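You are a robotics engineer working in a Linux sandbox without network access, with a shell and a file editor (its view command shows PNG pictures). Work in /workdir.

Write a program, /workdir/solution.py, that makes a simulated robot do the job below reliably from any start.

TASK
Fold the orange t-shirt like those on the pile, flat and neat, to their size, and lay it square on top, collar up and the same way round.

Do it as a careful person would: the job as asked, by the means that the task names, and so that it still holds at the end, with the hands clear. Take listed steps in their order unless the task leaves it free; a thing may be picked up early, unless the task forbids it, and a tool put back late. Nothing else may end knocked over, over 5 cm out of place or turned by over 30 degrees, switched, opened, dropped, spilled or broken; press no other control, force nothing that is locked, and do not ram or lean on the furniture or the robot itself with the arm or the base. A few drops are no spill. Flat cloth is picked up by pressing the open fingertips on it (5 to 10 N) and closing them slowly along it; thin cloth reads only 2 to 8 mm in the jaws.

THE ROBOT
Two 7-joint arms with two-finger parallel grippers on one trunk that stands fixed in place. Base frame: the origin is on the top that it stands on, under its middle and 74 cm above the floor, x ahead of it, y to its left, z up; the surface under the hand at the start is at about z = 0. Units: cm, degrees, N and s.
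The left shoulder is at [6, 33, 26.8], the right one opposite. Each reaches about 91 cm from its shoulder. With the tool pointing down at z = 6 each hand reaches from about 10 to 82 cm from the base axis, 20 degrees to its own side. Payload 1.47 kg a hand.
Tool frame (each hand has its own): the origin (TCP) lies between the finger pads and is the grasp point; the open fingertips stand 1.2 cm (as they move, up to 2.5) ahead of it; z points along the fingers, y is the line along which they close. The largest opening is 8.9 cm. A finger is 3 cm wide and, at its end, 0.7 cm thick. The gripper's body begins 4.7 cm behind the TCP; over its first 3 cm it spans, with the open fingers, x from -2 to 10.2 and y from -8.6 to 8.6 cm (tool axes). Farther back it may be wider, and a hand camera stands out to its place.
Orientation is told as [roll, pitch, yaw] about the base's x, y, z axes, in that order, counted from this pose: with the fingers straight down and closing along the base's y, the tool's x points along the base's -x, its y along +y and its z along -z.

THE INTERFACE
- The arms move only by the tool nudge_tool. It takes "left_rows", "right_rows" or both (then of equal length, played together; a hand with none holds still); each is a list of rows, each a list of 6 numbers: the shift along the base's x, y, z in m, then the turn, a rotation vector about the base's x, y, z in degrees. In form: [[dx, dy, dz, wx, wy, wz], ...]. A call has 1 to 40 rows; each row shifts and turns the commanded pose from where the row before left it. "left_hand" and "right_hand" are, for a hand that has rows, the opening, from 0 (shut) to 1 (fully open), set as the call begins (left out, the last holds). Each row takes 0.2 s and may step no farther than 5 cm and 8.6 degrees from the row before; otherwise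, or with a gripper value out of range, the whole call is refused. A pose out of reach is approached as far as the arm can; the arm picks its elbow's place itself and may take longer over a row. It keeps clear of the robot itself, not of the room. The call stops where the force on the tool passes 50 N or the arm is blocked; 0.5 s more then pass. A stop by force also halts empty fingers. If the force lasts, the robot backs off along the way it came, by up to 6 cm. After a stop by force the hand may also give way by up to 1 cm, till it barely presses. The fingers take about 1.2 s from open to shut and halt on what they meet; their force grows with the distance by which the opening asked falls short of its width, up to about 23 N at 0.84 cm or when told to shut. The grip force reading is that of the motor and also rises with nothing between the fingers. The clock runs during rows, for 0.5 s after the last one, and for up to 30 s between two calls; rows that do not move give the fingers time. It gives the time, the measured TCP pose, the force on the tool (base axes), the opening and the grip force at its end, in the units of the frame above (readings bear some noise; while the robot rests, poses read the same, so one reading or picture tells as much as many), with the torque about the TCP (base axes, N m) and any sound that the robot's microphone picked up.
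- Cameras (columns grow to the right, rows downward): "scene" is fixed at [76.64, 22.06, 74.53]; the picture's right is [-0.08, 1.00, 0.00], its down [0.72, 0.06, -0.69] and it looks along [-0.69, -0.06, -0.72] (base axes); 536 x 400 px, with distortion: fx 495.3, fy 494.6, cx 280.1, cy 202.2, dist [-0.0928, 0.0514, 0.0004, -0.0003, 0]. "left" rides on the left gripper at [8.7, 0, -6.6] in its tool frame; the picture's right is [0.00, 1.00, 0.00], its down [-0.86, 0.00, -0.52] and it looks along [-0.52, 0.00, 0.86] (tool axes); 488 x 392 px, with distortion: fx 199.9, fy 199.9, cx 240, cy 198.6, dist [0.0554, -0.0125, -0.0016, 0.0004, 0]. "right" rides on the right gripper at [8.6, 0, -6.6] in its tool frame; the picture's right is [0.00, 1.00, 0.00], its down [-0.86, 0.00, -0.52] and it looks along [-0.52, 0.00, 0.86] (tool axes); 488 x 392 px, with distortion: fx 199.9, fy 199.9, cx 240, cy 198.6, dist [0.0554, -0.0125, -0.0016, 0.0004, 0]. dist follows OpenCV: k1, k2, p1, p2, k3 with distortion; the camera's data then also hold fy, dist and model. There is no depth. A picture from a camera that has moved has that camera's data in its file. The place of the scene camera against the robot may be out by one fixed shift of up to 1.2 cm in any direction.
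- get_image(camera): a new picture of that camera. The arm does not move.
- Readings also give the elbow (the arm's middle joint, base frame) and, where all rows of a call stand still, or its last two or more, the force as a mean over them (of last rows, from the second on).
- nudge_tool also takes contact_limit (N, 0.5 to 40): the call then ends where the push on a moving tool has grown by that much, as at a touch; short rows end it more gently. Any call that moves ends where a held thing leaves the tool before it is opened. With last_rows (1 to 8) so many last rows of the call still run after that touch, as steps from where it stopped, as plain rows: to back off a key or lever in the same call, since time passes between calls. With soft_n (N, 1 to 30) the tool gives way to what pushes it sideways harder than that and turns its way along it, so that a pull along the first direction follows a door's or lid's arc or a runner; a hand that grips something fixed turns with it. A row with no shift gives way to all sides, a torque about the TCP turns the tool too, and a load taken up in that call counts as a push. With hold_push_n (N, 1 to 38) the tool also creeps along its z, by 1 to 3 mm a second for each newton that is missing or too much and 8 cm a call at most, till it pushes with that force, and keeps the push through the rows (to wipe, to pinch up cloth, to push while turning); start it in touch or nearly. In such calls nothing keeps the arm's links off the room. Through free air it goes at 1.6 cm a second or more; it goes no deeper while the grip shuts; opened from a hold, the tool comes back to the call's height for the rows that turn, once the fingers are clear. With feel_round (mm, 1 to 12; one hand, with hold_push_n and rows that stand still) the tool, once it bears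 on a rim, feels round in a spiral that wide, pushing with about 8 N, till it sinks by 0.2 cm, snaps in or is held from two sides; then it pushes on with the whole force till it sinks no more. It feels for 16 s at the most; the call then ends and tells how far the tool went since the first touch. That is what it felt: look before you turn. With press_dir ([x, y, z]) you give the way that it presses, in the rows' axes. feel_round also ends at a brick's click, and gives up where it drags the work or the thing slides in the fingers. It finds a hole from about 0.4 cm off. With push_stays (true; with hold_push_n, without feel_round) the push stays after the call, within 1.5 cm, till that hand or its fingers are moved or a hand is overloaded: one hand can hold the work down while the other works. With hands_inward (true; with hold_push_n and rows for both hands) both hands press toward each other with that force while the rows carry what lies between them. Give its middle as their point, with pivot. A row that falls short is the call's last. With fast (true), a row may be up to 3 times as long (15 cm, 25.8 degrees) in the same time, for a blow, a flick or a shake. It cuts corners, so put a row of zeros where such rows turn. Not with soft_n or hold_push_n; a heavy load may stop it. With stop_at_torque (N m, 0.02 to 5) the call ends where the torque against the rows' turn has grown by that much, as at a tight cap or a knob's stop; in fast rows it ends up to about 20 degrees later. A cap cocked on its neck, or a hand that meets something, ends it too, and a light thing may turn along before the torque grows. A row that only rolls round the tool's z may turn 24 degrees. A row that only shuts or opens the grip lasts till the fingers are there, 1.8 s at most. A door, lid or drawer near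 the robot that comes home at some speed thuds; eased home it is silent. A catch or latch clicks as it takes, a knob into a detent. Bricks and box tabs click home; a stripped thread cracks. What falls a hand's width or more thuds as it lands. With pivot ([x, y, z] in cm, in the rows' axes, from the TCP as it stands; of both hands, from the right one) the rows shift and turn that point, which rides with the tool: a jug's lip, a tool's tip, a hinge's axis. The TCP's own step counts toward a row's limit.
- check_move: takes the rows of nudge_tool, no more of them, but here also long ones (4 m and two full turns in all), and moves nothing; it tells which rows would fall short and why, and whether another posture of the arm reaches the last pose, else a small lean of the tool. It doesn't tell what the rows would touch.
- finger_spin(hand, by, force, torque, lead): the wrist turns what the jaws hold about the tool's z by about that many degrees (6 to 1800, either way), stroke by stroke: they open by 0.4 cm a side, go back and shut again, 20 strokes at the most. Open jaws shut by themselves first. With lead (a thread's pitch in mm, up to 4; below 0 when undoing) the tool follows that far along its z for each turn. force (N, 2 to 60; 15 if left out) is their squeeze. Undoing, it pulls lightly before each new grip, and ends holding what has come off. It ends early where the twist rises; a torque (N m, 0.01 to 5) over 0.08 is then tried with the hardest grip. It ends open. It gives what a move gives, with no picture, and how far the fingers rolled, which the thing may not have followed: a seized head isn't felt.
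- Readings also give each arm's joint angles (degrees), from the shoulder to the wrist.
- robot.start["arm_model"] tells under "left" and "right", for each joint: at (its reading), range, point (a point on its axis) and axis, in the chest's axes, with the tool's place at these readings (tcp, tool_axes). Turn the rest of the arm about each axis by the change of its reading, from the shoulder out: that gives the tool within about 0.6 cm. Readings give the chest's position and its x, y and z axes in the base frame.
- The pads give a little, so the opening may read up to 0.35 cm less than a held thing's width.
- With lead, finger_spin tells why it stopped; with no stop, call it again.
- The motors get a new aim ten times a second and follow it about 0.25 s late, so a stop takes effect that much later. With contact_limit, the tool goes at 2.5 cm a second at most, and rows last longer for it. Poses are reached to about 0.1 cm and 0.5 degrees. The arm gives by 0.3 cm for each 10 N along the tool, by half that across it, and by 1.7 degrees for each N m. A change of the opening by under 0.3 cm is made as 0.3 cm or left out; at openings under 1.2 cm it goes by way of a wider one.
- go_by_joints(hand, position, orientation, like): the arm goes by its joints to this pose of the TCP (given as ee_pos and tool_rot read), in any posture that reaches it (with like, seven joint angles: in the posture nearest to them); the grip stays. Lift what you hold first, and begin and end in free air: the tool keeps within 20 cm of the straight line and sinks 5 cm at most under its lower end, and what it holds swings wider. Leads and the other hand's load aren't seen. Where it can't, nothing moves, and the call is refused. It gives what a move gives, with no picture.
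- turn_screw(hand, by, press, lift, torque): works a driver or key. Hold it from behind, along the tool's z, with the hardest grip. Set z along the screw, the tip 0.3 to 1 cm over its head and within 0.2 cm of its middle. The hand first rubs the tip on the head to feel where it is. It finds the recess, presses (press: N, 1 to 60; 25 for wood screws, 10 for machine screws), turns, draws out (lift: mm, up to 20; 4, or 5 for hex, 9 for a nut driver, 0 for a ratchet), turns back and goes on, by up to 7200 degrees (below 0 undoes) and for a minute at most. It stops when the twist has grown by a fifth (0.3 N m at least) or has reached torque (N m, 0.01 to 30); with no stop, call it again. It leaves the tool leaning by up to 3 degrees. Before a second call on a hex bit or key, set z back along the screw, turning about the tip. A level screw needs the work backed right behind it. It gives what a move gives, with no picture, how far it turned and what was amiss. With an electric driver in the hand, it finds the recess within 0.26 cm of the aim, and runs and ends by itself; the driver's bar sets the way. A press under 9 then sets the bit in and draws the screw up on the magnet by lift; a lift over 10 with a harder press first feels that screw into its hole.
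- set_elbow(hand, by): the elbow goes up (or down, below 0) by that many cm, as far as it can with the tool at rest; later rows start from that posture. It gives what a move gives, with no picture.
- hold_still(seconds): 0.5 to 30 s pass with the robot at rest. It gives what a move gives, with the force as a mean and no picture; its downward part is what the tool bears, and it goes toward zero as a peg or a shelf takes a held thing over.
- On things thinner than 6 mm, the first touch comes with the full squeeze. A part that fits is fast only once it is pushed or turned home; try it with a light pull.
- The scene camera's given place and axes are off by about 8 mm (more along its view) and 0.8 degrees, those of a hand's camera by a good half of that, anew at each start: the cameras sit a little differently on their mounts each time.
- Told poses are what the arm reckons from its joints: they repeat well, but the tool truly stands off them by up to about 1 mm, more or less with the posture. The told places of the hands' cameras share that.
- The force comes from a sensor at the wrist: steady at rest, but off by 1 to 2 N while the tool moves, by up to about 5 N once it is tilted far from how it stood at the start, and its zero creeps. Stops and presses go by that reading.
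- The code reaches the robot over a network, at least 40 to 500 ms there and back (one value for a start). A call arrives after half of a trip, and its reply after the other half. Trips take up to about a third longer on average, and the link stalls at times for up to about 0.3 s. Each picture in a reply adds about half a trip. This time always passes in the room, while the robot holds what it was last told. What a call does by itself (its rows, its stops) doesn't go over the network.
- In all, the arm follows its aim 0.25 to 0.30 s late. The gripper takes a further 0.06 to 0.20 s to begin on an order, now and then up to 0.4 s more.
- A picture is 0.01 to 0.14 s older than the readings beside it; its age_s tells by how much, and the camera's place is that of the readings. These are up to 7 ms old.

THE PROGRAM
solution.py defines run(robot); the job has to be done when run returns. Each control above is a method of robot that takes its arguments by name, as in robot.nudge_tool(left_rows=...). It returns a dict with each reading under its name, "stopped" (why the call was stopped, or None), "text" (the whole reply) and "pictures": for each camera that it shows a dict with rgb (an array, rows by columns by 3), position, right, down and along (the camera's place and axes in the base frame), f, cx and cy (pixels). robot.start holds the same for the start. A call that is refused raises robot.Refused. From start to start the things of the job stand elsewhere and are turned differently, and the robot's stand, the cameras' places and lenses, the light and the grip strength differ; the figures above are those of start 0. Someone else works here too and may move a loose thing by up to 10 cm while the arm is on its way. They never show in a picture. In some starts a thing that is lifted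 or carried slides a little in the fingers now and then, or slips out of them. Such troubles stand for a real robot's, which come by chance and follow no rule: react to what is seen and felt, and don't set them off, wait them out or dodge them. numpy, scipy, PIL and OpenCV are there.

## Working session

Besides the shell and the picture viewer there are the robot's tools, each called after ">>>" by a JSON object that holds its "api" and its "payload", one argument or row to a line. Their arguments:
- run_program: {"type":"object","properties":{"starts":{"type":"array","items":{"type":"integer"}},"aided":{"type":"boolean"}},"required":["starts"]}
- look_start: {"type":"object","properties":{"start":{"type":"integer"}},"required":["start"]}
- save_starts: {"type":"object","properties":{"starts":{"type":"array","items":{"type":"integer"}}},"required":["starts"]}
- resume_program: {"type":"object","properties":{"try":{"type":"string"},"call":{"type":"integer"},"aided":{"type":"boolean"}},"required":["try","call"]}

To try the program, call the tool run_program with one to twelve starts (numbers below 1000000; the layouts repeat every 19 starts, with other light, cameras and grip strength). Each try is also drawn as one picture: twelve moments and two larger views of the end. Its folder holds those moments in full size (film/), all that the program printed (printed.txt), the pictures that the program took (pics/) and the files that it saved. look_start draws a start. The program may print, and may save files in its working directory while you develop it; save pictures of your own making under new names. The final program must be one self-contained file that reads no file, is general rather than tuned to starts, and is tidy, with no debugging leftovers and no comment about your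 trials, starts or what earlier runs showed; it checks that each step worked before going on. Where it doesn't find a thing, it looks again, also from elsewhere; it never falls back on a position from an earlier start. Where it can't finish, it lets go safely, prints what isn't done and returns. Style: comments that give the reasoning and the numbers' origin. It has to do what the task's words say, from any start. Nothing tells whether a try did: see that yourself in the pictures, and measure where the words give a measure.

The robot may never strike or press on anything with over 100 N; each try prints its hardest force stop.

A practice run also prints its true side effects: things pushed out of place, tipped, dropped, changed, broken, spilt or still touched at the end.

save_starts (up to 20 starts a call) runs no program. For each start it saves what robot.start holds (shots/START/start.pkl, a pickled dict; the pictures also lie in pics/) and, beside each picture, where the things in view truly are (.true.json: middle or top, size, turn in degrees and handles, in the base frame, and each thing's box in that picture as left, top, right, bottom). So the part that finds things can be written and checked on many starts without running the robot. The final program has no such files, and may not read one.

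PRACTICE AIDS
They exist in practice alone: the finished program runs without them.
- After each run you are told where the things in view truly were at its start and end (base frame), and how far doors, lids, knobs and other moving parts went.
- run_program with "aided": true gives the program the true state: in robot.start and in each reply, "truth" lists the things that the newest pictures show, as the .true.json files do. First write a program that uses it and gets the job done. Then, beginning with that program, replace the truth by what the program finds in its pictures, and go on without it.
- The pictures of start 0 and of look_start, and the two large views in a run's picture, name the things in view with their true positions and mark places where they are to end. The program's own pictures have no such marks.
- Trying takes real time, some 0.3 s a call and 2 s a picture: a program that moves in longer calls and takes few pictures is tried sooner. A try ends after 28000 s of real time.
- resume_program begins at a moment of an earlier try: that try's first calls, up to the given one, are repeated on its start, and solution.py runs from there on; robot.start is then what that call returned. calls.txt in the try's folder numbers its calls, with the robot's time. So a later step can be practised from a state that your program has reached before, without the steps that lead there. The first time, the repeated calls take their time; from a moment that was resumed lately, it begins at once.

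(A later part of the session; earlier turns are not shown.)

View /workdir/tmp/b.png

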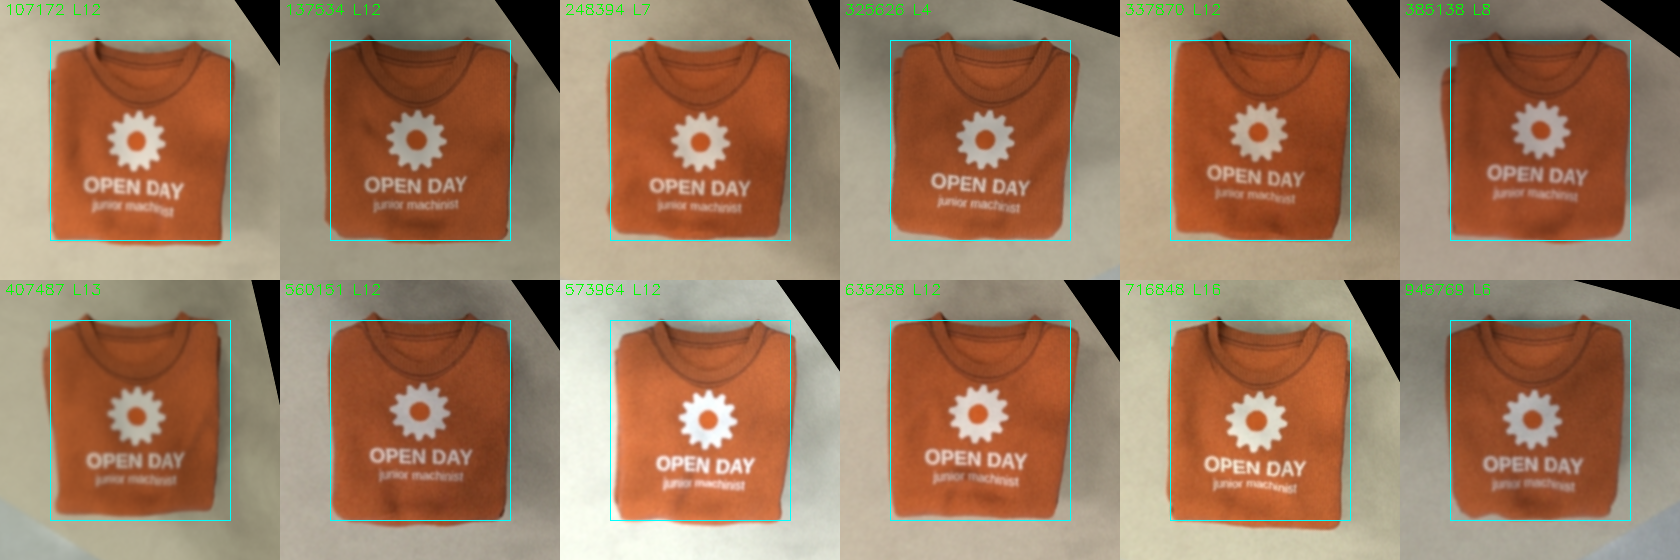

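View /workdir/tmp/a.png

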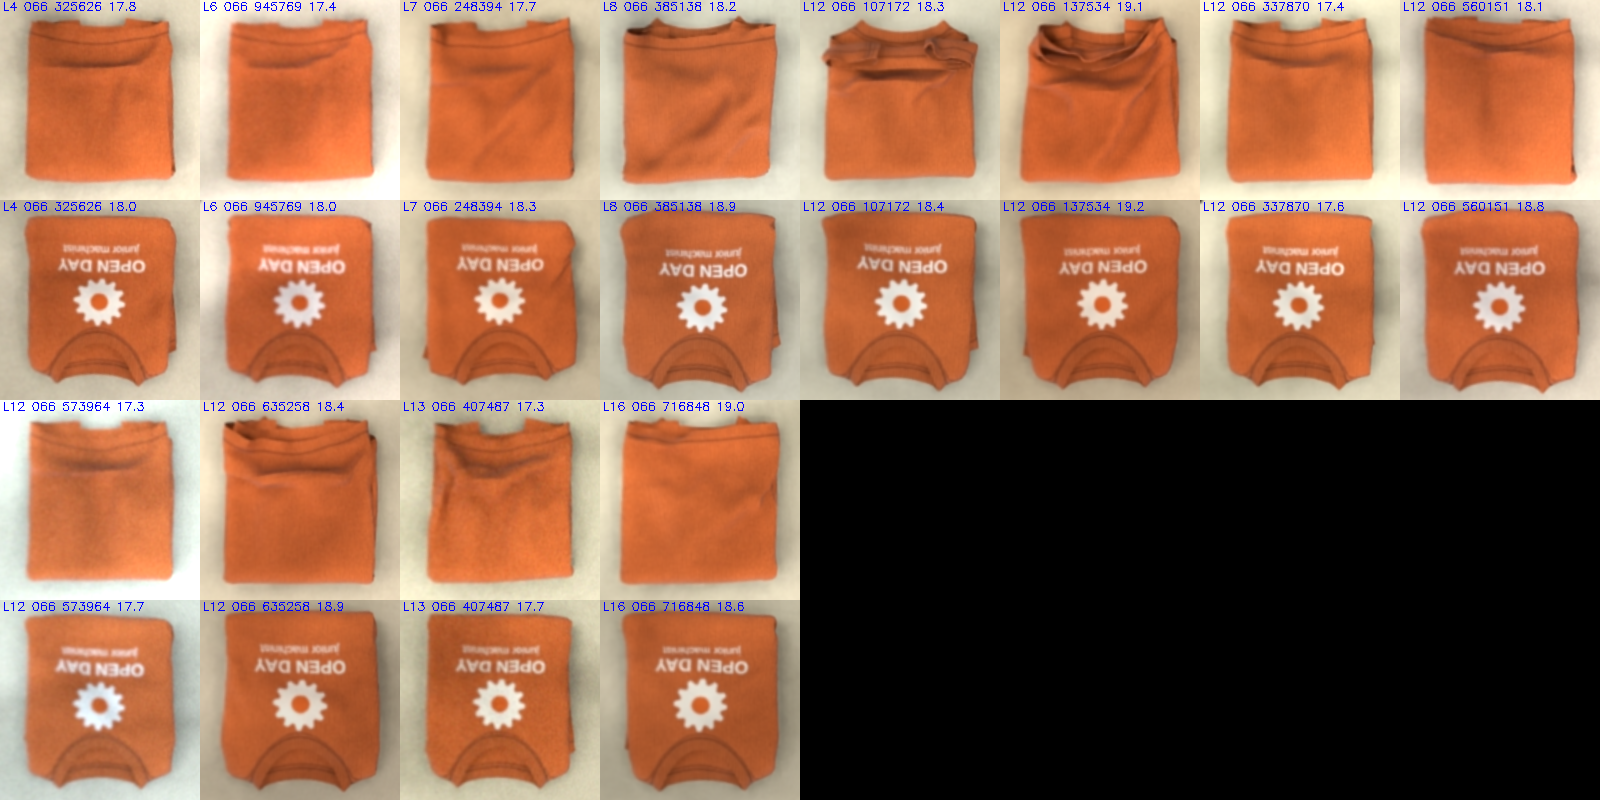

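>>> {"api": "run_program", "payload": {
  "starts": [602414,669694,178317,910616,105531,908627,471476,925691,227235,526296,925716,896723],
  "aided": false
}}

```text
start 602414: the program ran to its end; ended at 293 s after 171 calls; force stops 0; side effects: none; picture: runs/067_start602414/film.png
truly, at the start (base frame, cm): orange t-shirt middle [30.0, 16.0, 0.2], its own corners (two of the hem, then the upper outer ends) [[55.3, 13.5, 0.2], [35.2, -8.9, 0.3], [7.1, 5.6, 0.3], [37.8, 39.8, 0.3]], the middle of its top edge [16.6, 28.0, 0.2], 100% lying open; folded orange t-shirt middle [65.9, 45.1, 5.1], turned 34.0 degrees; folded orange t-shirt middle [65.8, 45.6, 3.0], turned 35.0 degrees; folded orange t-shirt middle [65.8, 44.8, 1.0], turned 33.0 degrees
truly, at the end (base frame, cm): orange t-shirt middle [66.9, 44.4, 7.2], its own corners (two of the hem, then the upper outer ends) [[57.5, 48.0, 6.6], [67.1, 54.0, 6.6], [61.8, 44.7, 6.9], [68.8, 49.5, 7.4]], the middle of its top edge [61.6, 54.0, 6.2], 30% lying open; folded orange t-shirt middle [65.9, 45.1, 5.1], turned 34.0 degrees; folded orange t-shirt middle [65.8, 45.6, 3.0], turned 35.0 degrees; folded orange t-shirt middle [65.8, 44.8, 1.0], turned 33.0 degrees
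Trouble: a pinch did not take all plies of the fold.
The shirt lies folded on the pile.

start 669694: the program ran to its end; ended at 344 s after 152 calls; force stops 0; side effects: none; picture: runs/067_start669694/film.png
truly, at the start (base frame, cm): orange t-shirt middle [30.2, 14.2, 0.2], its own corners (two of the hem, then the upper outer ends) [[55.7, 13.7, 0.2], [37.4, -10.2, 0.3], [8.2, 2.1, 0.3], [36.2, 38.6, 0.3]], the middle of its top edge [15.9, 25.2, 0.2], 100% lying open; folded orange t-shirt middle [66.7, 46.0, 5.1], turned 20.0 degrees; folded orange t-shirt middle [67.0, 46.4, 3.0], turned 21.0 degrees; folded orange t-shirt middle [66.8, 45.6, 1.0], turned 18.0 degrees
truly, at the end (base frame, cm): orange t-shirt middle [66.5, 45.0, 7.2], its own corners (two of the hem, then the upper outer ends) [[59.7, 51.8, 7.0], [67.9, 55.4, 6.7], [62.0, 45.3, 7.3], [68.1, 47.2, 7.1]], the middle of its top edge [62.7, 54.4, 6.3], 29% lying open; folded orange t-shirt middle [66.7, 46.0, 5.1], turned 20.0 degrees; folded orange t-shirt middle [67.0, 46.4, 3.0], turned 21.0 degrees; folded orange t-shirt middle [66.8, 45.6, 1.0], turned 18.0 degrees
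The shirt lies folded on the pile.

start 178317: the program ran to its end; ended at 296 s after 153 calls; force stops 0; side effects: none; picture: runs/067_start178317/film.png
truly, at the start (base frame, cm): orange t-shirt middle [30.4, 15.2, 0.2], its own corners (two of the hem, then the upper outer ends) [[55.8, 13.8, 0.2], [36.6, -9.4, 0.3], [7.9, 3.9, 0.3], [37.2, 39.4, 0.3]], the middle of its top edge [16.5, 26.7, 0.2], 100% lying open; folded orange t-shirt middle [63.5, 45.1, 5.1], turned 43.0 degrees; folded orange t-shirt middle [63.2, 45.7, 3.0], turned 44.0 degrees; folded orange t-shirt middle [63.2, 44.8, 1.0], turned 42.0 degrees
truly, at the end (base frame, cm): orange t-shirt middle [63.7, 44.5, 7.2], its own corners (two of the hem, then the upper outer ends) [[54.8, 49.1, 7.1], [61.2, 54.7, 7.0], [59.1, 42.9, 7.1], [65.8, 48.4, 7.5]], the middle of its top edge [56.4, 51.6, 6.7], 29% lying open; folded orange t-shirt middle [63.5, 45.1, 5.1], turned 43.0 degrees; folded orange t-shirt middle [63.2, 45.7, 3.0], turned 44.0 degrees; folded orange t-shirt middle [63.2, 44.8, 1.0], turned 42.0 degrees
The shirt lies folded on the pile.

start 910616: the program ran to its end; ended at 262 s after 154 calls; force stops 0; side effects: none; picture: runs/067_start910616/film.png
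truly, at the start (base frame, cm): orange t-shirt middle [33.3, 15.7, 0.2], its own corners (two of the hem, then the upper outer ends) [[58.6, 13.3, 0.2], [38.5, -9.1, 0.3], [10.4, 5.4, 0.3], [41.1, 39.6, 0.3]], the middle of its top edge [19.9, 27.8, 0.2], 100% lying open; folded orange t-shirt middle [68.1, 40.9, 5.1], turned 26.0 degrees; folded orange t-shirt middle [68.3, 41.4, 3.0], turned 27.0 degrees; folded orange t-shirt middle [68.1, 40.6, 1.0], turned 25.0 degrees
truly, at the end (base frame, cm): orange t-shirt middle [68.9, 40.1, 7.2], its own corners (two of the hem, then the upper outer ends) [[60.6, 46.9, 6.8], [68.9, 50.0, 6.9], [64.4, 39.6, 7.1], [71.7, 44.5, 7.5]], the middle of its top edge [65.5, 49.7, 6.3], 29% lying open; folded orange t-shirt middle [68.1, 40.9, 5.1], turned 26.0 degrees; folded orange t-shirt middle [68.3, 41.4, 3.0], turned 27.0 degrees; folded orange t-shirt middle [68.1, 40.6, 1.0], turned 25.0 degrees
The shirt lies folded on the pile.

start 105531: the program ran to its end; ended at 290 s after 154 calls; force stops 0; side effects: none; picture: runs/067_start105531/film.png
truly, at the start (base frame, cm): orange t-shirt middle [33.1, 20.1, 0.2], its own corners (two of the hem, then the upper outer ends) [[58.2, 16.2, 0.2], [36.9, -5.1, 0.3], [9.7, 11.0, 0.3], [42.3, 43.5, 0.3]], the middle of its top edge [20.4, 32.8, 0.2], 100% lying open; folded orange t-shirt middle [61.8, 43.8, 5.1], turned 17.0 degrees; folded orange t-shirt middle [62.2, 44.2, 3.0], turned 18.0 degrees; folded orange t-shirt middle [61.9, 43.3, 1.0], turned 16.0 degrees; hard hat middle [46.6, 87.7, 7.0], turned 125.0 degrees
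truly, at the end (base frame, cm): orange t-shirt middle [61.5, 43.4, 7.2], its own corners (two of the hem, then the upper outer ends) [[54.5, 50.4, 7.0], [63.1, 53.7, 6.9], [56.6, 44.9, 7.0], [64.1, 47.2, 7.4]], the middle of its top edge [58.4, 52.8, 6.2], 29% lying open; folded orange t-shirt middle [61.9, 43.8, 5.1], turned 17.0 degrees; folded orange t-shirt middle [62.2, 44.2, 3.0], turned 18.0 degrees; folded orange t-shirt middle [61.9, 43.3, 1.0], turned 16.0 degrees
The shirt lies folded on the pile.

start 908627: the program ran to its end; ended at 319 s after 152 calls; force stops 0; side effects: none; picture: runs/067_start908627/film.png
truly, at the start (base frame, cm): orange t-shirt middle [32.3, 13.1, 0.2], its own corners (two of the hem, then the upper outer ends) [[57.6, 10.2, 0.2], [37.1, -11.9, 0.3], [9.2, 3.1, 0.3], [40.6, 36.8, 0.3]], the middle of its top edge [19.1, 25.3, 0.2], 100% lying open; folded orange t-shirt middle [64.7, 41.3, 5.1], turned 57.0 degrees; folded orange t-shirt middle [64.1, 41.5, 3.0], turned 58.0 degrees; folded orange t-shirt middle [64.3, 40.7, 1.0], turned 56.0 degrees
truly, at the end (base frame, cm): orange t-shirt middle [65.0, 41.1, 7.2], its own corners (two of the hem, then the upper outer ends) [[55.9, 42.4, 7.0], [59.9, 49.1, 6.9], [60.9, 39.1, 7.0], [64.8, 46.6, 7.5]], the middle of its top edge [56.9, 47.3, 6.2], 29% lying open; folded orange t-shirt middle [64.7, 41.3, 5.1], turned 57.0 degrees; folded orange t-shirt middle [64.1, 41.5, 3.0], turned 58.0 degrees; folded orange t-shirt middle [64.3, 40.7, 1.0], turned 56.0 degrees
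The shirt lies folded on the pile.

start 471476: the program ran to its end; ended at 280 s after 153 calls; force stops 0; side effects: none; picture: runs/067_start471476/film.png
truly, at the start (base frame, cm): orange t-shirt middle [33.6, 15.4, 0.2], its own corners (two of the hem, then the upper outer ends) [[58.9, 13.8, 0.2], [39.6, -9.3, 0.3], [11.0, 4.3, 0.3], [40.7, 39.6, 0.3]], the middle of its top edge [19.8, 27.0, 0.2], 100% lying open; folded orange t-shirt middle [63.7, 42.6, 5.1], turned 26.0 degrees; folded orange t-shirt middle [63.8, 43.0, 3.0], turned 27.0 degrees; folded orange t-shirt middle [63.6, 42.2, 1.0], turned 25.0 degrees
truly, at the end (base frame, cm): orange t-shirt middle [63.7, 41.6, 7.2], its own corners (two of the hem, then the upper outer ends) [[55.4, 48.5, 6.9], [63.2, 52.1, 6.9], [59.0, 40.7, 7.1], [66.6, 43.9, 8.0]], the middle of its top edge [59.4, 50.2, 6.8], 28% lying open; folded orange t-shirt middle [63.7, 42.6, 5.1], turned 26.0 degrees; folded orange t-shirt middle [63.8, 43.0, 3.0], turned 27.0 degrees; folded orange t-shirt middle [63.6, 42.2, 1.0], turned 25.0 degrees
The shirt lies folded on the pile.

start 925691: the program ran to its end; ended at 271 s after 154 calls; force stops 0; side effects: none; picture: runs/067_start925691/film.png
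truly, at the start (base frame, cm): orange t-shirt middle [30.8, 15.2, 0.2], its own corners (two of the hem, then the upper outer ends) [[56.1, 12.8, 0.2], [36.1, -9.6, 0.3], [7.9, 4.8, 0.3], [38.6, 39.1, 0.3]], the middle of its top edge [17.4, 27.2, 0.2], 100% lying open; folded orange t-shirt middle [64.3, 40.9, 5.1], turned 18.0 degrees; folded orange t-shirt middle [64.6, 41.2, 3.0], turned 19.0 degrees
truly, at the end (base frame, cm): orange t-shirt middle [64.0, 40.6, 7.2], its own corners (two of the hem, then the upper outer ends) [[57.5, 47.5, 6.9], [66.2, 50.6, 6.7], [58.9, 41.8, 7.0], [66.7, 45.0, 7.3]], the middle of its top edge [61.2, 50.1, 6.2], 29% lying open; folded orange t-shirt middle [64.3, 40.9, 5.1], turned 18.0 degrees; folded orange t-shirt middle [64.6, 41.2, 3.0], turned 19.0 degrees; folded orange t-shirt middle [64.3, 40.4, 1.0], turned 16.0 degrees
The shirt lies folded on the pile.

start 227235: the program ran to its end; ended at 264 s after 153 calls; force stops 0; side effects: none; picture: runs/067_start227235/film.png
truly, at the start (base frame, cm): orange t-shirt middle [31.1, 13.8, 0.2], its own corners (two of the hem, then the upper outer ends) [[56.3, 10.3, 0.2], [35.3, -11.2, 0.3], [7.8, 4.4, 0.3], [39.9, 37.4, 0.3]], the middle of its top edge [18.2, 26.4, 0.2], 100% lying open; folded orange t-shirt middle [64.7, 44.4, 5.1], turned 56.0 degrees; folded orange t-shirt middle [64.1, 44.6, 3.0], turned 57.0 degrees; folded orange t-shirt middle [64.2, 43.8, 1.0], turned 54.0 degrees
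truly, at the end (base frame, cm): orange t-shirt middle [65.6, 43.8, 7.2], its own corners (two of the hem, then the upper outer ends) [[55.2, 46.2, 6.9], [61.0, 54.3, 6.8], [63.1, 40.8, 7.0], [66.5, 48.8, 7.4]], the middle of its top edge [57.4, 49.7, 6.6], 29% lying open; folded orange t-shirt middle [64.7, 44.4, 5.1], turned 56.0 degrees; folded orange t-shirt middle [64.1, 44.6, 3.0], turned 57.0 degrees; folded orange t-shirt middle [64.2, 43.8, 1.0], turned 54.0 degrees
The shirt lies folded on the pile.

start 526296: the program ran to its end; ended at 300 s after 152 calls; force stops 0; side effects: none; picture: runs/067_start526296/film.png
truly, at the start (base frame, cm): orange t-shirt middle [29.2, 11.5, 0.2], its own corners (two of the hem, then the upper outer ends) [[54.5, 9.2, 0.2], [34.5, -13.4, 0.3], [6.4, 1.0, 0.3], [36.9, 35.4, 0.3]], the middle of its top edge [15.7, 23.5, 0.2], 100% lying open; folded orange t-shirt middle [62.2, 41.4, 5.1], turned 77.0 degrees; folded orange t-shirt middle [62.1, 41.8, 3.0], turned 78.0 degrees; folded orange t-shirt middle [62.4, 41.1, 1.0], turned 75.0 degrees
truly, at the end (base frame, cm): orange t-shirt middle [63.8, 41.5, 7.2], its own corners (two of the hem, then the upper outer ends) [[55.3, 40.5, 7.0], [55.9, 46.9, 6.8], [61.7, 37.5, 7.0], [62.8, 46.5, 7.5]], the middle of its top edge [53.8, 45.1, 6.3], 29% lying open; folded orange t-shirt middle [62.2, 41.4, 5.1], turned 77.0 degrees; folded orange t-shirt middle [62.1, 41.8, 3.0], turned 78.0 degrees; folded orange t-shirt middle [62.4, 41.1, 1.0], turned 75.0 degrees
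The shirt lies folded on the pile.

start 925716: the program ran to its end; ended at 263 s after 153 calls; force stops 0; side effects: none; picture: runs/067_start925716/film.png
truly, at the start (base frame, cm): orange t-shirt middle [30.7, 16.1, 0.2], its own corners (two of the hem, then the upper outer ends) [[56.2, 15.1, 0.2], [37.3, -8.4, 0.3], [8.5, 4.5, 0.3], [37.2, 40.4, 0.3]], the middle of its top edge [16.7, 27.4, 0.2], 100% lying open; folded orange t-shirt middle [60.6, 44.2, 5.1], turned 53.0 degrees; folded orange t-shirt middle [60.0, 44.5, 3.0], turned 54.0 degrees; folded orange t-shirt middle [60.1, 43.7, 1.0], turned 52.0 degrees
truly, at the end (base frame, cm): orange t-shirt middle [61.0, 43.3, 7.2], its own corners (two of the hem, then the upper outer ends) [[51.0, 45.5, 6.8], [56.9, 53.1, 6.8], [56.6, 41.5, 7.0], [61.5, 48.4, 7.7]], the middle of its top edge [52.9, 49.2, 6.5], 28% lying open; folded orange t-shirt middle [60.6, 44.2, 5.1], turned 53.0 degrees; folded orange t-shirt middle [60.0, 44.5, 3.0], turned 54.0 degrees; folded orange t-shirt middle [60.1, 43.7, 1.0], turned 52.0 degrees
The shirt lies folded on the pile.

start 896723: the program ran to its end; ended at 267 s after 154 calls; force stops 0; side effects: none; picture: runs/067_start896723/film.png
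truly, at the start (base frame, cm): orange t-shirt middle [30.6, 14.5, 0.2], its own corners (two of the hem, then the upper outer ends) [[55.9, 11.7, 0.2], [35.5, -10.5, 0.3], [7.6, 4.4, 0.3], [38.7, 38.3, 0.3]], the middle of its top edge [17.4, 26.7, 0.2], 100% lying open; folded orange t-shirt middle [64.7, 46.8, 5.1], turned 38.0 degrees; folded orange t-shirt middle [64.6, 47.4, 3.0], turned 39.0 degrees; folded orange t-shirt middle [64.5, 46.5, 1.0], turned 36.0 degrees
truly, at the end (base frame, cm): orange t-shirt middle [65.2, 46.4, 7.4], its own corners (two of the hem, then the upper outer ends) [[55.8, 50.8, 6.8], [64.6, 56.6, 7.0], [62.3, 45.3, 6.6], [66.7, 51.6, 8.5]], the middle of its top edge [59.7, 54.5, 6.3], 28% lying open; folded orange t-shirt middle [64.7, 46.8, 5.1], turned 38.0 degrees; folded orange t-shirt middle [64.6, 47.4, 3.0], turned 39.0 degrees; folded orange t-shirt middle [64.5, 46.5, 1.0], turned 36.0 degrees
The shirt lies folded on the pile.
```

```bash
cd /workdir && cmp solution.py final_066.py && echo same && python dev/fin.py tmp/b.png 067 && cat dev/fin.py
```

```text
same
 105531 u -9.8 11.2 v -10.3 8.2 turn 2 print [ 0.9 -0.7] height 2.7 collar 9.3 fill 0.90 left pics 23
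 178317 u -9.8 11.0 v -9.6 9.3 turn -2 print [ 0.6 -1.1] height 2.4 collar 9.5 fill 0.88 left pics 23
 227235 u -10.5 10.6 v -9.0 9.6 turn -2 print [ 0.1 -0.6] height 2.3 collar 9.9 fill 0.88 left pics 23
 471476 u -10.1 10.1 v -9.2 8.2 turn 1 print [ 0.3 -0.8] height 2.4 collar 9.7 fill 0.90 left pics 23
 526296 u -10.3 9.9 v -8.8 9.3 turn -3 print [0.4 0.7] height 2.5 collar 9.5 fill 0.93 left pics 23
 602414 u -10.5 10.7 v -8.7 9.9 turn -3 print [1.4 0.6] height 2.5 collar 9.5 fill 0.88 left pics 24
 669694 u -10.0 10.4 v -9.4 8.3 turn 1 print [ 0.8 -0.8] height 2.7 collar 9.6 fill 0.90 left pics 23
 896723 u -9.6 10.2 v -9.2 9.1 turn -1 print [0.6 0.2] height 2.9 collar 9.7 fill 0.87 left pics 23
 908627 u -9.7 10.7 v -8.9 9.3 turn -3 print [ 1.5 -0.2] height 2.6 collar 9.6 fill 0.90 left pics 23
 910616 u -10.5 10.5 v -8.8 9.8 turn -3 print [0.5 0.3] height 2.3 collar 9.7 fill 0.89 left pics 23
 925691 u -9.6 10.9 v -9.4 8.9 turn -1 print [ 1.3 -0.4] height 2.4 collar 9.5 fill 0.88 left pics 23
 925716 u -10.0 10.4 v -9.7 8.5 turn 0 print [ 0.7 -1. ] height 2.5 collar 9.8 fill 0.90 left pics 23
# fin.py out.png RUNNO... : the last picture of each try from above, in the pile's frame, with the pile's true box
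import sys,glob,json,os,numpy as np,cv2
src=open('/workdir/solution.py').read(); exec(src)
def shot(f):
    P=json.load(open(f[:-4]+'.json')); P['rgb']=cv2.cvtColor(cv2.imread(f),cv2.COLOR_BGR2RGB)
    return Shot('left',P,{'left':np.zeros(6)})
def pile(fs):
    os_=[max((o for o in shot(f).outlines(6.0) if 200<o.area<800),key=lambda o:o.white_print()[1]) for f in fs]
    return Pile(os_)
ims=[]
for n in sys.argv[2:]:
  for d in sorted(glob.glob(f'/workdir/runs/{n}_start*'),key=lambda s:int(s.split('start')[1])):
    fs=sorted(glob.glob(d+'/pics/*_left.png')); name=d.split('start')[1]
    try: p=pile(fs[5:7]); s=pile(fs[-2:])
    except Exception as e: print(name,'no measure',e); continue
    G=p.frame; pts=G.local(s.outline.points); g=np.arange(-14,14,0.1)
    im=np.ascontiguousarray(np.clip(s.outline.shot.from_above(G,-g,g,s.top-1),0,255).astype(np.uint8))
    cv2.rectangle(im,(140-90,140-100),(140+90,140+100),(0,255,255),1)
    cv2.putText(im,f'{name} L{int(name)%19}',(4,14),0,0.5,(0,255,0),1); ims.append(im)
    print(name.rjust(7),'u %.1f %.1f v %.1f %.1f'%(pts[:,0].min(),pts[:,0].max(),pts[:,1].min(),pts[:,1].max()),'turn %.0f'%(nearest_turn(s.frame.angle,G.angle,90)-G.angle),'print',np.round(G.local(s.print_at)-G.local(p.print_at),1),'height %.1f'%(s.top-p.top),'collar %.1f'%s.outline.collar_span(Frame(s.print_at,G.angle)),'fill %.2f'%(s.outline.area/s.size.prod()),'left pics',len(fs))
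while len(ims)%6: ims.append(ims[0]*0)
cv2.imwrite(sys.argv[1],cv2.cvtColor(np.vstack([np.hstack(ims[i:i+6]) for i in range(0,len(ims),6)]),cv2.COLOR_RGB2BGR))
```

View /workdir/tmp/b.png

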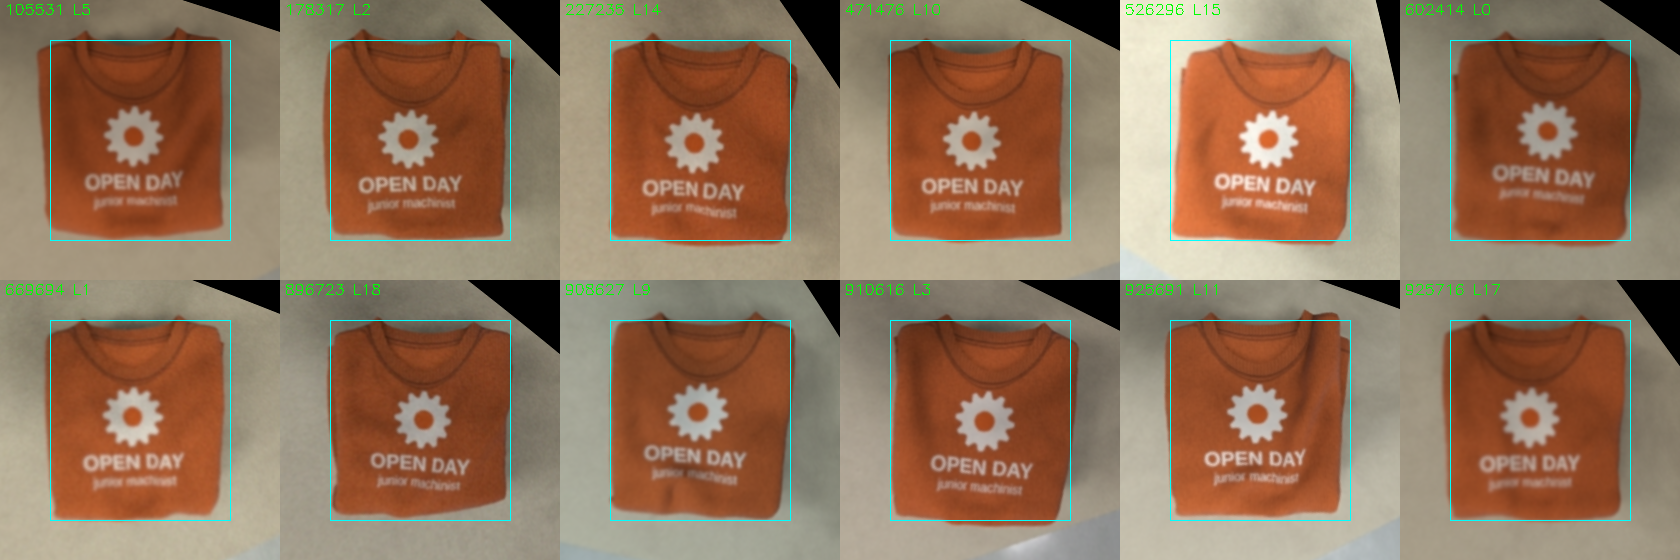

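```bash
cd /workdir && ls runs/067_start896723 runs/067_start896723/film && python - <<'E'
import cv2,glob,numpy as np
ims=[]
for n in ['896723','925691','602414','526296','105531','908627']:
    fs=sorted(glob.glob(f'runs/067_start{n}/film/*.png')+glob.glob(f'runs/067_start{n}/film/*.jpg'))
    im=cv2.imread(fs[-1]); print(n,fs[-1],im.shape)
    cv2.putText(im,n,(5,20),0,0.7,(0,255,0),2); ims.append(im)
cv2.imwrite('tmp/c.png',np.vstack([np.hstack(ims[:3]),np.hstack(ims[3:])]))
E
```

```text
runs/067_start896723:
calls.txt
film
film.png
pics
printed.txt
solution.py

runs/067_start896723/film:
00_0s.png
01_16s.png
02_35s.png
03_53s.png
04_70s.png
05_94s.png
06_113s.png
07_133s.png
08_162s.png
09_192s.png
10_228s.png
11_267s.png
896723 runs/067_start896723/film/11_267s.png (400, 640, 3)
925691 runs/067_start925691/film/11_271s.png (400, 640, 3)
602414 runs/067_start602414/film/11_293s.png (400, 640, 3)
526296 runs/067_start526296/film/11_300s.png (400, 640, 3)
105531 runs/067_start105531/film/11_290s.png (400, 640, 3)
908627 runs/067_start908627/film/11_319s.png (400, 640, 3)
```

```bash
cd /workdir && wc solution.py && sed -n 1,420p solution.py
```

```text
 1063  6904 53955 solution.py
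"""Folds the orange t-shirt to the size of those on the pile and lays it on top of them.

The shirt lies on its face. Both hands fold each side, with its sleeve, over the back, bring the
hem up to the shoulders and turn the packet over like a page, so that its collar shows. Only the
left arm reaches the pile, and a packet that hangs from one hand falls into pleats; so that hand
draws it by its fold round the pile and up over the collars, and smooths it there. Every step is
planned from a picture of a hand's camera, checked by another, and tried again if it did not work.

Units: cm, degrees and N, in the base frame.
"""
import contextlib
import itertools
from functools import partial

import cv2
import numpy as np
from scipy.optimize import least_squares
from scipy.spatial import cKDTree
from scipy.spatial.transform import Rotation

HANDS = ("left", "right")
UP = np.array([0.0, 0.0, 1.0])
SHOULDER = {"left": np.array([6.0, 33.0]), "right": np.array([6.0, -33.0])}
FULL_OPEN = 8.9                     # the jaws' largest opening
TIP = 2.5                           # from the TCP to the tips of the shut fingers
LENS = np.array([-8.7, 0.0, 9.1])   # the hand's camera from those tips, upright at yaw 0
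EMPTY = 0.09                        # one ply, doubled, reads 0.15 in the jaws; empty jaws read 0
HALF_SPAN = 7.3                     # half the least distance of two hands' fingertips
FOLD_OPENING = 3.6                  # astride a packet's fold: one finger presses 3.2 cm inside it,
FOLD_INSET = 1.4                    # past the rounds of all plies, the other stands 0.4 outside
PRINT = 10.0                        # cm2 of white that mark a shirt's face; its print has 35
ROUND = 24.5                        # half the pile's diagonal, half a packet's width and 2 to spare
TOLERANCE = 2.5                     # the task's, for the size and for the edges
TRIES = 4                           # for each step


class Trouble(Exception):
    """A step did not go as planned; the job lets go, looks again and may repeat it."""


def unit(degrees):
    return np.array([np.cos(np.radians(degrees)), np.sin(np.radians(degrees))])


def heading(vector):
    return np.degrees(np.arctan2(vector[1], vector[0]))


def nearest_turn(angle, to, period=360.0):
    """The equivalent of `angle` that lies closest to `to`."""
    return to + (angle - to + period / 2) % period - period / 2


class Frame:
    """Axes on the table: u runs toward a garment's collar, v to the right of that."""

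    def __init__(self, origin, angle):
        self.origin, self.angle = np.array(origin, float), angle
        self.u, self.v = unit(angle), unit(angle - 90)

    def at(self, u, v):
        return self.origin + u * self.u + v * self.v

    def local(self, points):
        return (np.asarray(points) - self.origin) @ np.array([self.u, self.v]).T

    def moved(self, u, v):
        return Frame(self.at(u, v), self.angle)


# ---------------------------------------------------------------- moving the hands

def pose(xy, z, yaw, lean=(0.0, 0.0)):
    """A hand's pose: where its shut fingertips are, its yaw and its lean.

    The lean is a level vector, in degrees, toward which the fingers point. The yaw is not
    wrapped: it stays between -360 and 0, the ends of the wrist's turn for an arm that points
    ahead, so that straight blends of these poses never cross the wrist's stop.
    """
    return np.array([xy[0], xy[1], z, yaw, lean[0], lean[1]], float)


def at_height(p, z):
    return np.r_[p[:2], z, p[3:]]


def tilt(lean):
    return Rotation.from_rotvec([lean[1], -lean[0], 0.0], degrees=True)


def tcp_of(p):
    turn = tilt(p[4:]) * Rotation.from_euler("z", p[3], degrees=True)
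    return p[:3] + TIP * turn.apply(UP), turn


def view_pose(xy, height, yaw):
    """Puts the hand's camera over xy.

    It looks 31 degrees in toward the fingers; with the hand pitched by half of that, what lies
    straight below it shows well clear of them.
    """
    p = pose(xy, height, yaw, -15 * unit(yaw))
    p[:3] -= tcp_of(p)[1].apply(LENS)
    return p


def within_reach(hand, p):
    """Leans a hand about its fingertips, as far as its wrist needs to stay in a good range.

    By the arm's model the wrist is 27 cm up the tool, and the arm is stretched with it 63 cm
    from the shoulder (plus an offset of 7.6). Close in, the elbow backs out behind the
    shoulder, where the left arm has the wall: the inner bound keeps it within 10 cm.
    The last joint stops 355 degrees short of the arm's heading; the elbow can lend 7 more.
    """
    arm, p = heading(p[:2] - SHOULDER[hand]), p.copy()
    outward, p[3] = unit(arm), max(p[3], arm - 362)
    inner = np.interp(p[2], [1, 3, 6, 9, 13, 21], [11.5, 16, 21.5, 25.5, 27.5, 28.5])
    for _ in range(4):
        wrist = p[:3] + tilt(p[4:]).apply(np.r_[-7.6 * outward, 27]) - np.r_[SHOULDER[hand], 26.8]
        excess = max(np.linalg.norm(wrist) - 63, 0) - max(inner - wrist[:2] @ outward, 0)
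        p[4:] += np.degrees(excess / 27) * outward
    return p


def blend(hand, start, end, rows):
    """The poses of a straight move. A hand that starts out of range comes into it by degrees."""
    lack = within_reach(hand, start) - start
    return [within_reach(hand, start + (end - start) * t) - (1 - t) * lack
            for t in np.linspace(0, 1, rows + 1)[1:]]


class Arms:
    """Moves the hands through absolute poses, and raises Trouble where they do not get there."""

    def __init__(self, robot):
        self.robot = robot
        self.at = {hand: np.zeros(6) for hand in HANDS}
        self._read(robot.start, self.at)

    def _read(self, reply, expected):
        self.reply = reply
        for hand in HANDS:
            turn = Rotation.from_euler("xyz", reply[hand + "_tool_rot"], degrees=True)
            fingers = turn.apply(-UP)
            lean = fingers[:2] * np.degrees(1 / np.sinc(np.arccos(min(1.0, -fingers[2])) / np.pi))
            yaw = heading((tilt(lean).inv() * turn).apply([1.0, 0.0, 0.0]))
            tip = np.array(reply[hand + "_ee_pos"]) + TIP * fingers
            self.at[hand] = pose(tip, tip[2], nearest_turn(yaw, expected[hand][3]), lean)

    def _call(self, control, arguments, expected):
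        """Tells whether the call was carried out. A refused one may have been broken off on its
        way, so the hands' poses are then read anew."""
        try:
            reply, carried_out = control(**arguments), True
        except self.robot.Refused as refusal:
            print(f"A move was refused: {refusal}.")
            reply, carried_out = self.robot.hold_still(seconds=0.5), False
        self._read(reply, expected)
        if reply["stopped"]:
            raise Trouble(f"a move was stopped ({reply['stopped']})")
        return carried_out

    def progress(self, ways):
        """The index of those poses, on equally long ways, that the hands are nearest to."""
        return np.argmin(sum(np.linalg.norm(np.array(way) - self.at[hand], axis=1)
                             for hand, way in ways.items()))

    def _nudge(self, tracks, opening, options):
        """One call with a pose a row. If it is broken off, the rest is sent again."""
        goal = {**self.at, **{hand: track[-1] for hand, track in tracks.items()}}
        for _ in range(TRIES):
            arguments = dict(options)
            for hand, track in tracks.items():
                stations = [tcp_of(p) for p in [self.at[hand]] + track]
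                arguments[hand + "_rows"] = [
                    np.r_[(b - a) / 100, (rb * ra.inv()).as_rotvec(degrees=True)].tolist()
                    for (a, ra), (b, rb) in zip(stations, stations[1:])]
                if opening is not None:
                    arguments[hand + "_hand"] = opening / FULL_OPEN
            if self._call(self.robot.nudge_tool, arguments, goal):
                break
            done = self.progress(tracks)
            tracks = {hand: track[done:] for hand, track in tracks.items()}
        else:
            raise Trouble("a move was refused again and again")
        # Poses are met to 0.1 cm; only a pressing hand may be higher or lower.
        axes = 2 if "hold_push_n" in options else 3
        for hand in tracks:
            if np.linalg.norm((self.at[hand] - goal[hand])[:axes]) > 1.5:
                raise Trouble(f"the {hand} hand fell short of its aim")

    def move(self, ways, opening=None, step=4.2):
        """Takes each hand through its poses, in step with the other, `step` cm a row at most."""
        if not all(np.isfinite(way).all() for way in ways.values()):
            raise Trouble("the picture gave no place to go to")
        tracks = {hand: [self.at[hand]] for hand in ways}
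        for leg in range(max(len(way) for way in ways.values())):
            for rows in range(1, 90):
                legs = {hand: blend(hand, tracks[hand][-1], way[min(leg, len(way) - 1)], rows)
                        for hand, way in ways.items()}
                steps = np.concatenate([np.diff(tracks[hand][-1:] + legs[hand], axis=0)
                                        for hand in ways])
                # A row may go 5 cm and turn 8.6 degrees.
                if (np.linalg.norm(steps[:, :3], axis=1).max() <= step
                        and np.linalg.norm(steps[:, 3:], axis=1).max() <= 8.0):
                    break
            for hand in ways:
                tracks[hand] += legs[hand]
        # A call takes 40 rows. Cloth is carried in shorter ones, as long ones may be broken off.
        rows, most = len(tracks[next(iter(ways))]) - 1, 12 if any(map(self.holds, ways)) else 40
        for part in np.array_split(np.arange(1, rows + 1), np.ceil(rows / most)):
            self._nudge({hand: [track[i] for i in part] for hand, track in tracks.items()},
                        opening, {})

    def stay(self, hands, rows, opening=None, **options):
        self._nudge({hand: [self.at[hand]] * rows for hand in hands}, opening, options)

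    def centre_left_elbow(self):
        """Brings the left elbow back over its arm, with the hand upright and far out in free air.

        The first and the third joint nearly share one axis, so they may stand far apart. If a move
        then takes the third near a quarter turn, the elbow swings out to the wall.
        """
        def centred():
            return abs(self.reply["left_joint angles"][2]) < 8

        if centred():
            return
        p = self.at["left"]
        arm, (place, turn) = heading(p[:2] - SHOULDER["left"]), tcp_of(p)
        # With the third and the fifth joint at zero, the whole arm lies in one upright plane.
        arguments = dict(hand="left", position=place.tolist(),
                         orientation=turn.as_euler("xyz", degrees=True).tolist(),
                         like=[-arm, 16, 0, 97, 0, 67, p[3] - arm + 180])
        self._call(self.robot.go_by_joints, arguments, dict(self.at))
        if not centred():
            raise Trouble("the left elbow could not be brought back")

    def raised(self, hand, z):
        """The hand's pose as it stands, but at least z high."""
        return at_height(self.at[hand], max(self.at[hand][2], z))

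    def holds(self, hand):
        """Whether the jaws are shut on cloth, which reads 0.8 cm at the most."""
        return EMPTY < self.reply[hand + "_width"] < 1.5


# ---------------------------------------------------------------- seeing

class Shot:
    """One picture of the named camera, with the outlines of the orange things in it."""

    def __init__(self, name, picture, mounts):
        self.name, self.picture, self.mounts = name, picture, mounts
        self.rgb = cv2.GaussianBlur(np.asarray(picture["rgb"], np.float32), (0, 0), 0.7)
        self.matrix = np.array([[picture["f"], 0, picture["cx"]],
                                [0, picture.get("fy", picture["f"]), picture["cy"]], [0, 0, 1.0]])
        self.dist = np.array(picture.get("dist", np.zeros(5)), float)
        self.blobs = self._find_blobs()

    def _find_blobs(self):
        """Each as (rays of its outline, which of them are a true edge and not a hidden one)."""
        fine = cv2.resize(self.rgb, None, fx=2, fy=2, interpolation=cv2.INTER_LINEAR)
        red, green, blue = np.moveaxis(fine, 2, 0)
        # (R - G) / (R + G) is about 0.35 on the cloth and 0.05 on the table, in any light.
        dark = red < 0.27 * np.percentile(red, 80)
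        orange = ((red - green) > 0.19 * (red + green + 10)) & (green > 0.9 * blue) & ~dark
        orange = cv2.morphologyEx(orange.astype(np.uint8), cv2.MORPH_OPEN, np.ones((3, 3)))
        # The black fingers, the gripper's body at the bottom and the rim cut outlines off.
        hidden = cv2.morphologyEx(dark.astype(np.uint8), cv2.MORPH_OPEN, np.ones((9, 9)))
        hidden[-130:] = 1
        labels = cv2.connectedComponents(hidden)[1]
        hidden = (labels == labels[-1, 0]).astype(np.uint8)
        hidden[:1], hidden[:, :1], hidden[:, -1:] = 1, 1, 1
        hidden = cv2.dilate(hidden, np.ones((13, 13)))
        blobs = []
        for contour in cv2.findContours(orange, cv2.RETR_EXTERNAL, cv2.CHAIN_APPROX_NONE)[0]:
            if cv2.contourArea(contour) > 3000:
                pixels = contour[::2, 0]
                seen = hidden[pixels[:, 1], pixels[:, 0]] == 0
                blobs.append((self.rays((pixels - 0.5) / 2), seen))
        return blobs

    def rays(self, pixels):
        flat = cv2.undistortPoints(np.asarray(pixels, float)[:, None], self.matrix, self.dist)[:, 0]
        return np.c_[flat, np.ones(len(flat))]

    def camera(self, mount=None):
        """Place and axes of the camera, with the mount's error (shift, turn) taken out."""
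        mount = self.mounts[self.name] if mount is None else mount
        axes = np.array([self.picture[axis] for axis in ("right", "down", "along")], float).T
        return (np.array(self.picture["position"], float) + axes @ mount[:3],
                axes @ Rotation.from_rotvec(mount[3:], degrees=True).as_matrix())

    def on_plane(self, rays, z, mount=None):
        place, axes = self.camera(mount)
        ways = rays @ axes.T
        return place[:2] + ways[:, :2] * ((place[2] - z) / np.maximum(-ways[:, 2:], 0.05))

    def from_above(self, frame, us, vs, z):
        """The picture redrawn on the level z: a row for each of us, a column for each of vs."""
        u, v = np.meshgrid(us, vs, indexing="ij")
        points = np.c_[frame.at(u.reshape(-1, 1), v.reshape(-1, 1)), np.full(u.size, z)]
        place, axes = self.camera()
        pixels = cv2.projectPoints((points - place) @ axes, np.zeros(3), np.zeros(3),
                                   self.matrix, self.dist)[0]
        return cv2.remap(self.rgb, pixels.reshape(*u.shape, 2).astype(np.float32), None,
                         cv2.INTER_LINEAR)

    def outlines(self, z):
        return [Outline(self, rays, seen, z) for rays, seen in self.blobs]

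    def outline_near(self, xy, z, least_area=120.0):
        """The orange thing on the level z that is nearest to xy, or None."""
        found = [o for o in self.outlines(z) if least_area < o.area < 2500]
        return max(found, default=None, key=lambda o: cv2.pointPolygonTest(
            o.points.astype(np.float32), tuple(map(float, xy)), True))


class Outline:
    """The outline of an orange thing, taken to lie on the level z."""

    def __init__(self, shot, rays, seen, z):
        self.shot, self.rays, self.seen, self.z = shot, rays, seen, z
        self.points = shot.on_plane(rays, z)
        moments = cv2.moments(self.points.astype(np.float32))
        self.area = moments["m00"]
        self.centre = np.array([moments["m10"], moments["m01"]]) / max(self.area, 1e-6)
        self.whole = seen.mean() > 0.985

    def on_level(self, z):
        return Outline(self.shot, self.rays, self.seen, z)

    def square_angle(self, near):
        """The direction, of four, that most of the outline runs along or across."""
        chords = np.roll(self.points, -10, 0) - np.roll(self.points, 10, 0)
        angles, lengths = heading(chords.T), np.hypot(*chords.T)
        best = max(range(90), key=lambda a: lengths @ (abs(nearest_turn(angles, a, 90) - a) < 5))
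        for _ in range(3):
            turned = nearest_turn(angles, best, 90)
            close = abs(turned - best) < 8
            best = np.average(turned[close], weights=lengths[close])
        return nearest_turn(best, near, 90)

    def white_print(self, shot=None, z=None):
        """The middle of the white print inside the outline, and the area that it covers.

        It is taken from the outline's own picture and level, unless others are given.
        """
        frame, grid = Frame(self.centre, 90), np.arange(-16, 16, 0.1)
        blue = (shot or self.shot).from_above(frame, grid, grid, z or self.z)[..., 2]
        corners = np.round((frame.local(self.points)[:, ::-1] + 16) / 0.1).astype(np.int32)
        inside = cv2.fillPoly(np.zeros(blue.shape, np.uint8), [corners], 1)
        inside = cv2.erode(inside, np.ones((15, 15))) > 0
        # The orange cloth has little blue in it; the print has three times as much or more.
        cloth = np.median(blue[inside])
        weight = np.clip((blue - 1.6 * cloth - 15) / (cloth + 15), 0, 1) * inside
        total = weight.sum() + 1e-6
        return frame.at(weight.sum(1) @ grid / total, weight.sum(0) @ grid / total), total * 0.01

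    def collar_span(self, frame):
        """The distance between the collar's ends, which stand out of the top edge about 5 cm to
        either side of frame.u."""
        u, v = frame.local(self.points).T
        ends = [v[near & (u > u[near].max() - 0.1)].mean()
                for near in (abs(v - 4.3) < 2.3, abs(v + 4.3) < 2.3)]
        return ends[0] - ends[1]

    def share_on(self, other, xy, radius=11.0):
        """How much of what shows of this outline around xy lies on the other one."""
        near = self.points[self.seen & (np.linalg.norm(self.points - xy, axis=1) < radius)]
        return np.mean(cKDTree(other.points).query(near)[0] < 0.9) if len(near) > 20 else 0.0


class Shirt:
    """The shirt at its full length, in a frame set on the hem below the middle of the collar."""

    def __init__(self, outline, angle=None):
        self.outline = outline
        if angle is None:
            # Of the four sides of an open shirt only the hem is a long straight edge.
            def flush(a):
                u = outline.points @ unit(a)
                rim = outline.points[u < u.min() + 1.5]
                return len(rim) * np.ptp(rim @ unit(a - 90))
            angle = max(outline.square_angle(135) + np.array([0, 90, -90, -180]), key=flush)
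        frame = Frame(outline.centre, outline.square_angle(angle))
        u, v = frame.local(outline.points).T
        # The two ends of the collar, some 10 cm apart, are the highest points of the outline.
        ends = []
        for _ in range(2):
            free = abs(v - ends[0][1]) > 6 if ends else np.isfinite(v)
            peak = np.flatnonzero(free)[np.argmax(u[free])]
            ends.append((u[peak], v[(u > u[peak] - 0.3) & (abs(v - v[peak]) < 2)].mean()))
        top, middle = np.mean(ends, 0)
        hem = np.median(u[(u < u.min() + 4) & (abs(v - middle) < 6)])
        self.frame, self.length = frame.moved(hem, middle), top - hem
        self.u, self.v = self.frame.local(outline.points).T

    def edge(self, side, low, high):
        """How far the edge on one side (+1 or -1) lies from the middle line, between two u."""
        return np.median(side * self.v[(side * self.v > 0) & (self.u > low) & (self.u < high)])

    def reach(self, side, low, high):
        """The same for the farthest point."""
        return np.max(side * self.v[(self.u > low) & (self.u < high)])

    def hem_corner(self, side):
        out = self.edge(side, 1.5, 4.5)
        beside = (side * self.v > out - 4) & (side * self.v < out - 1) & (self.u < 6)
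        return np.array([np.median(self.u[beside]), side * out])

    def cuff(self, side):
        """The upper and the lower corner of a sleeve that stands out."""
        points, out = np.c_[self.u, self.v], side * self.v
        sleeve = points[(out > out.max() - 6) & (self.u > 0.4 * self.length)]
        return points[np.argmax(out)], sleeve[np.argmax(sleeve @ [-1.0, 0.3 * side])]


class Packet:
```

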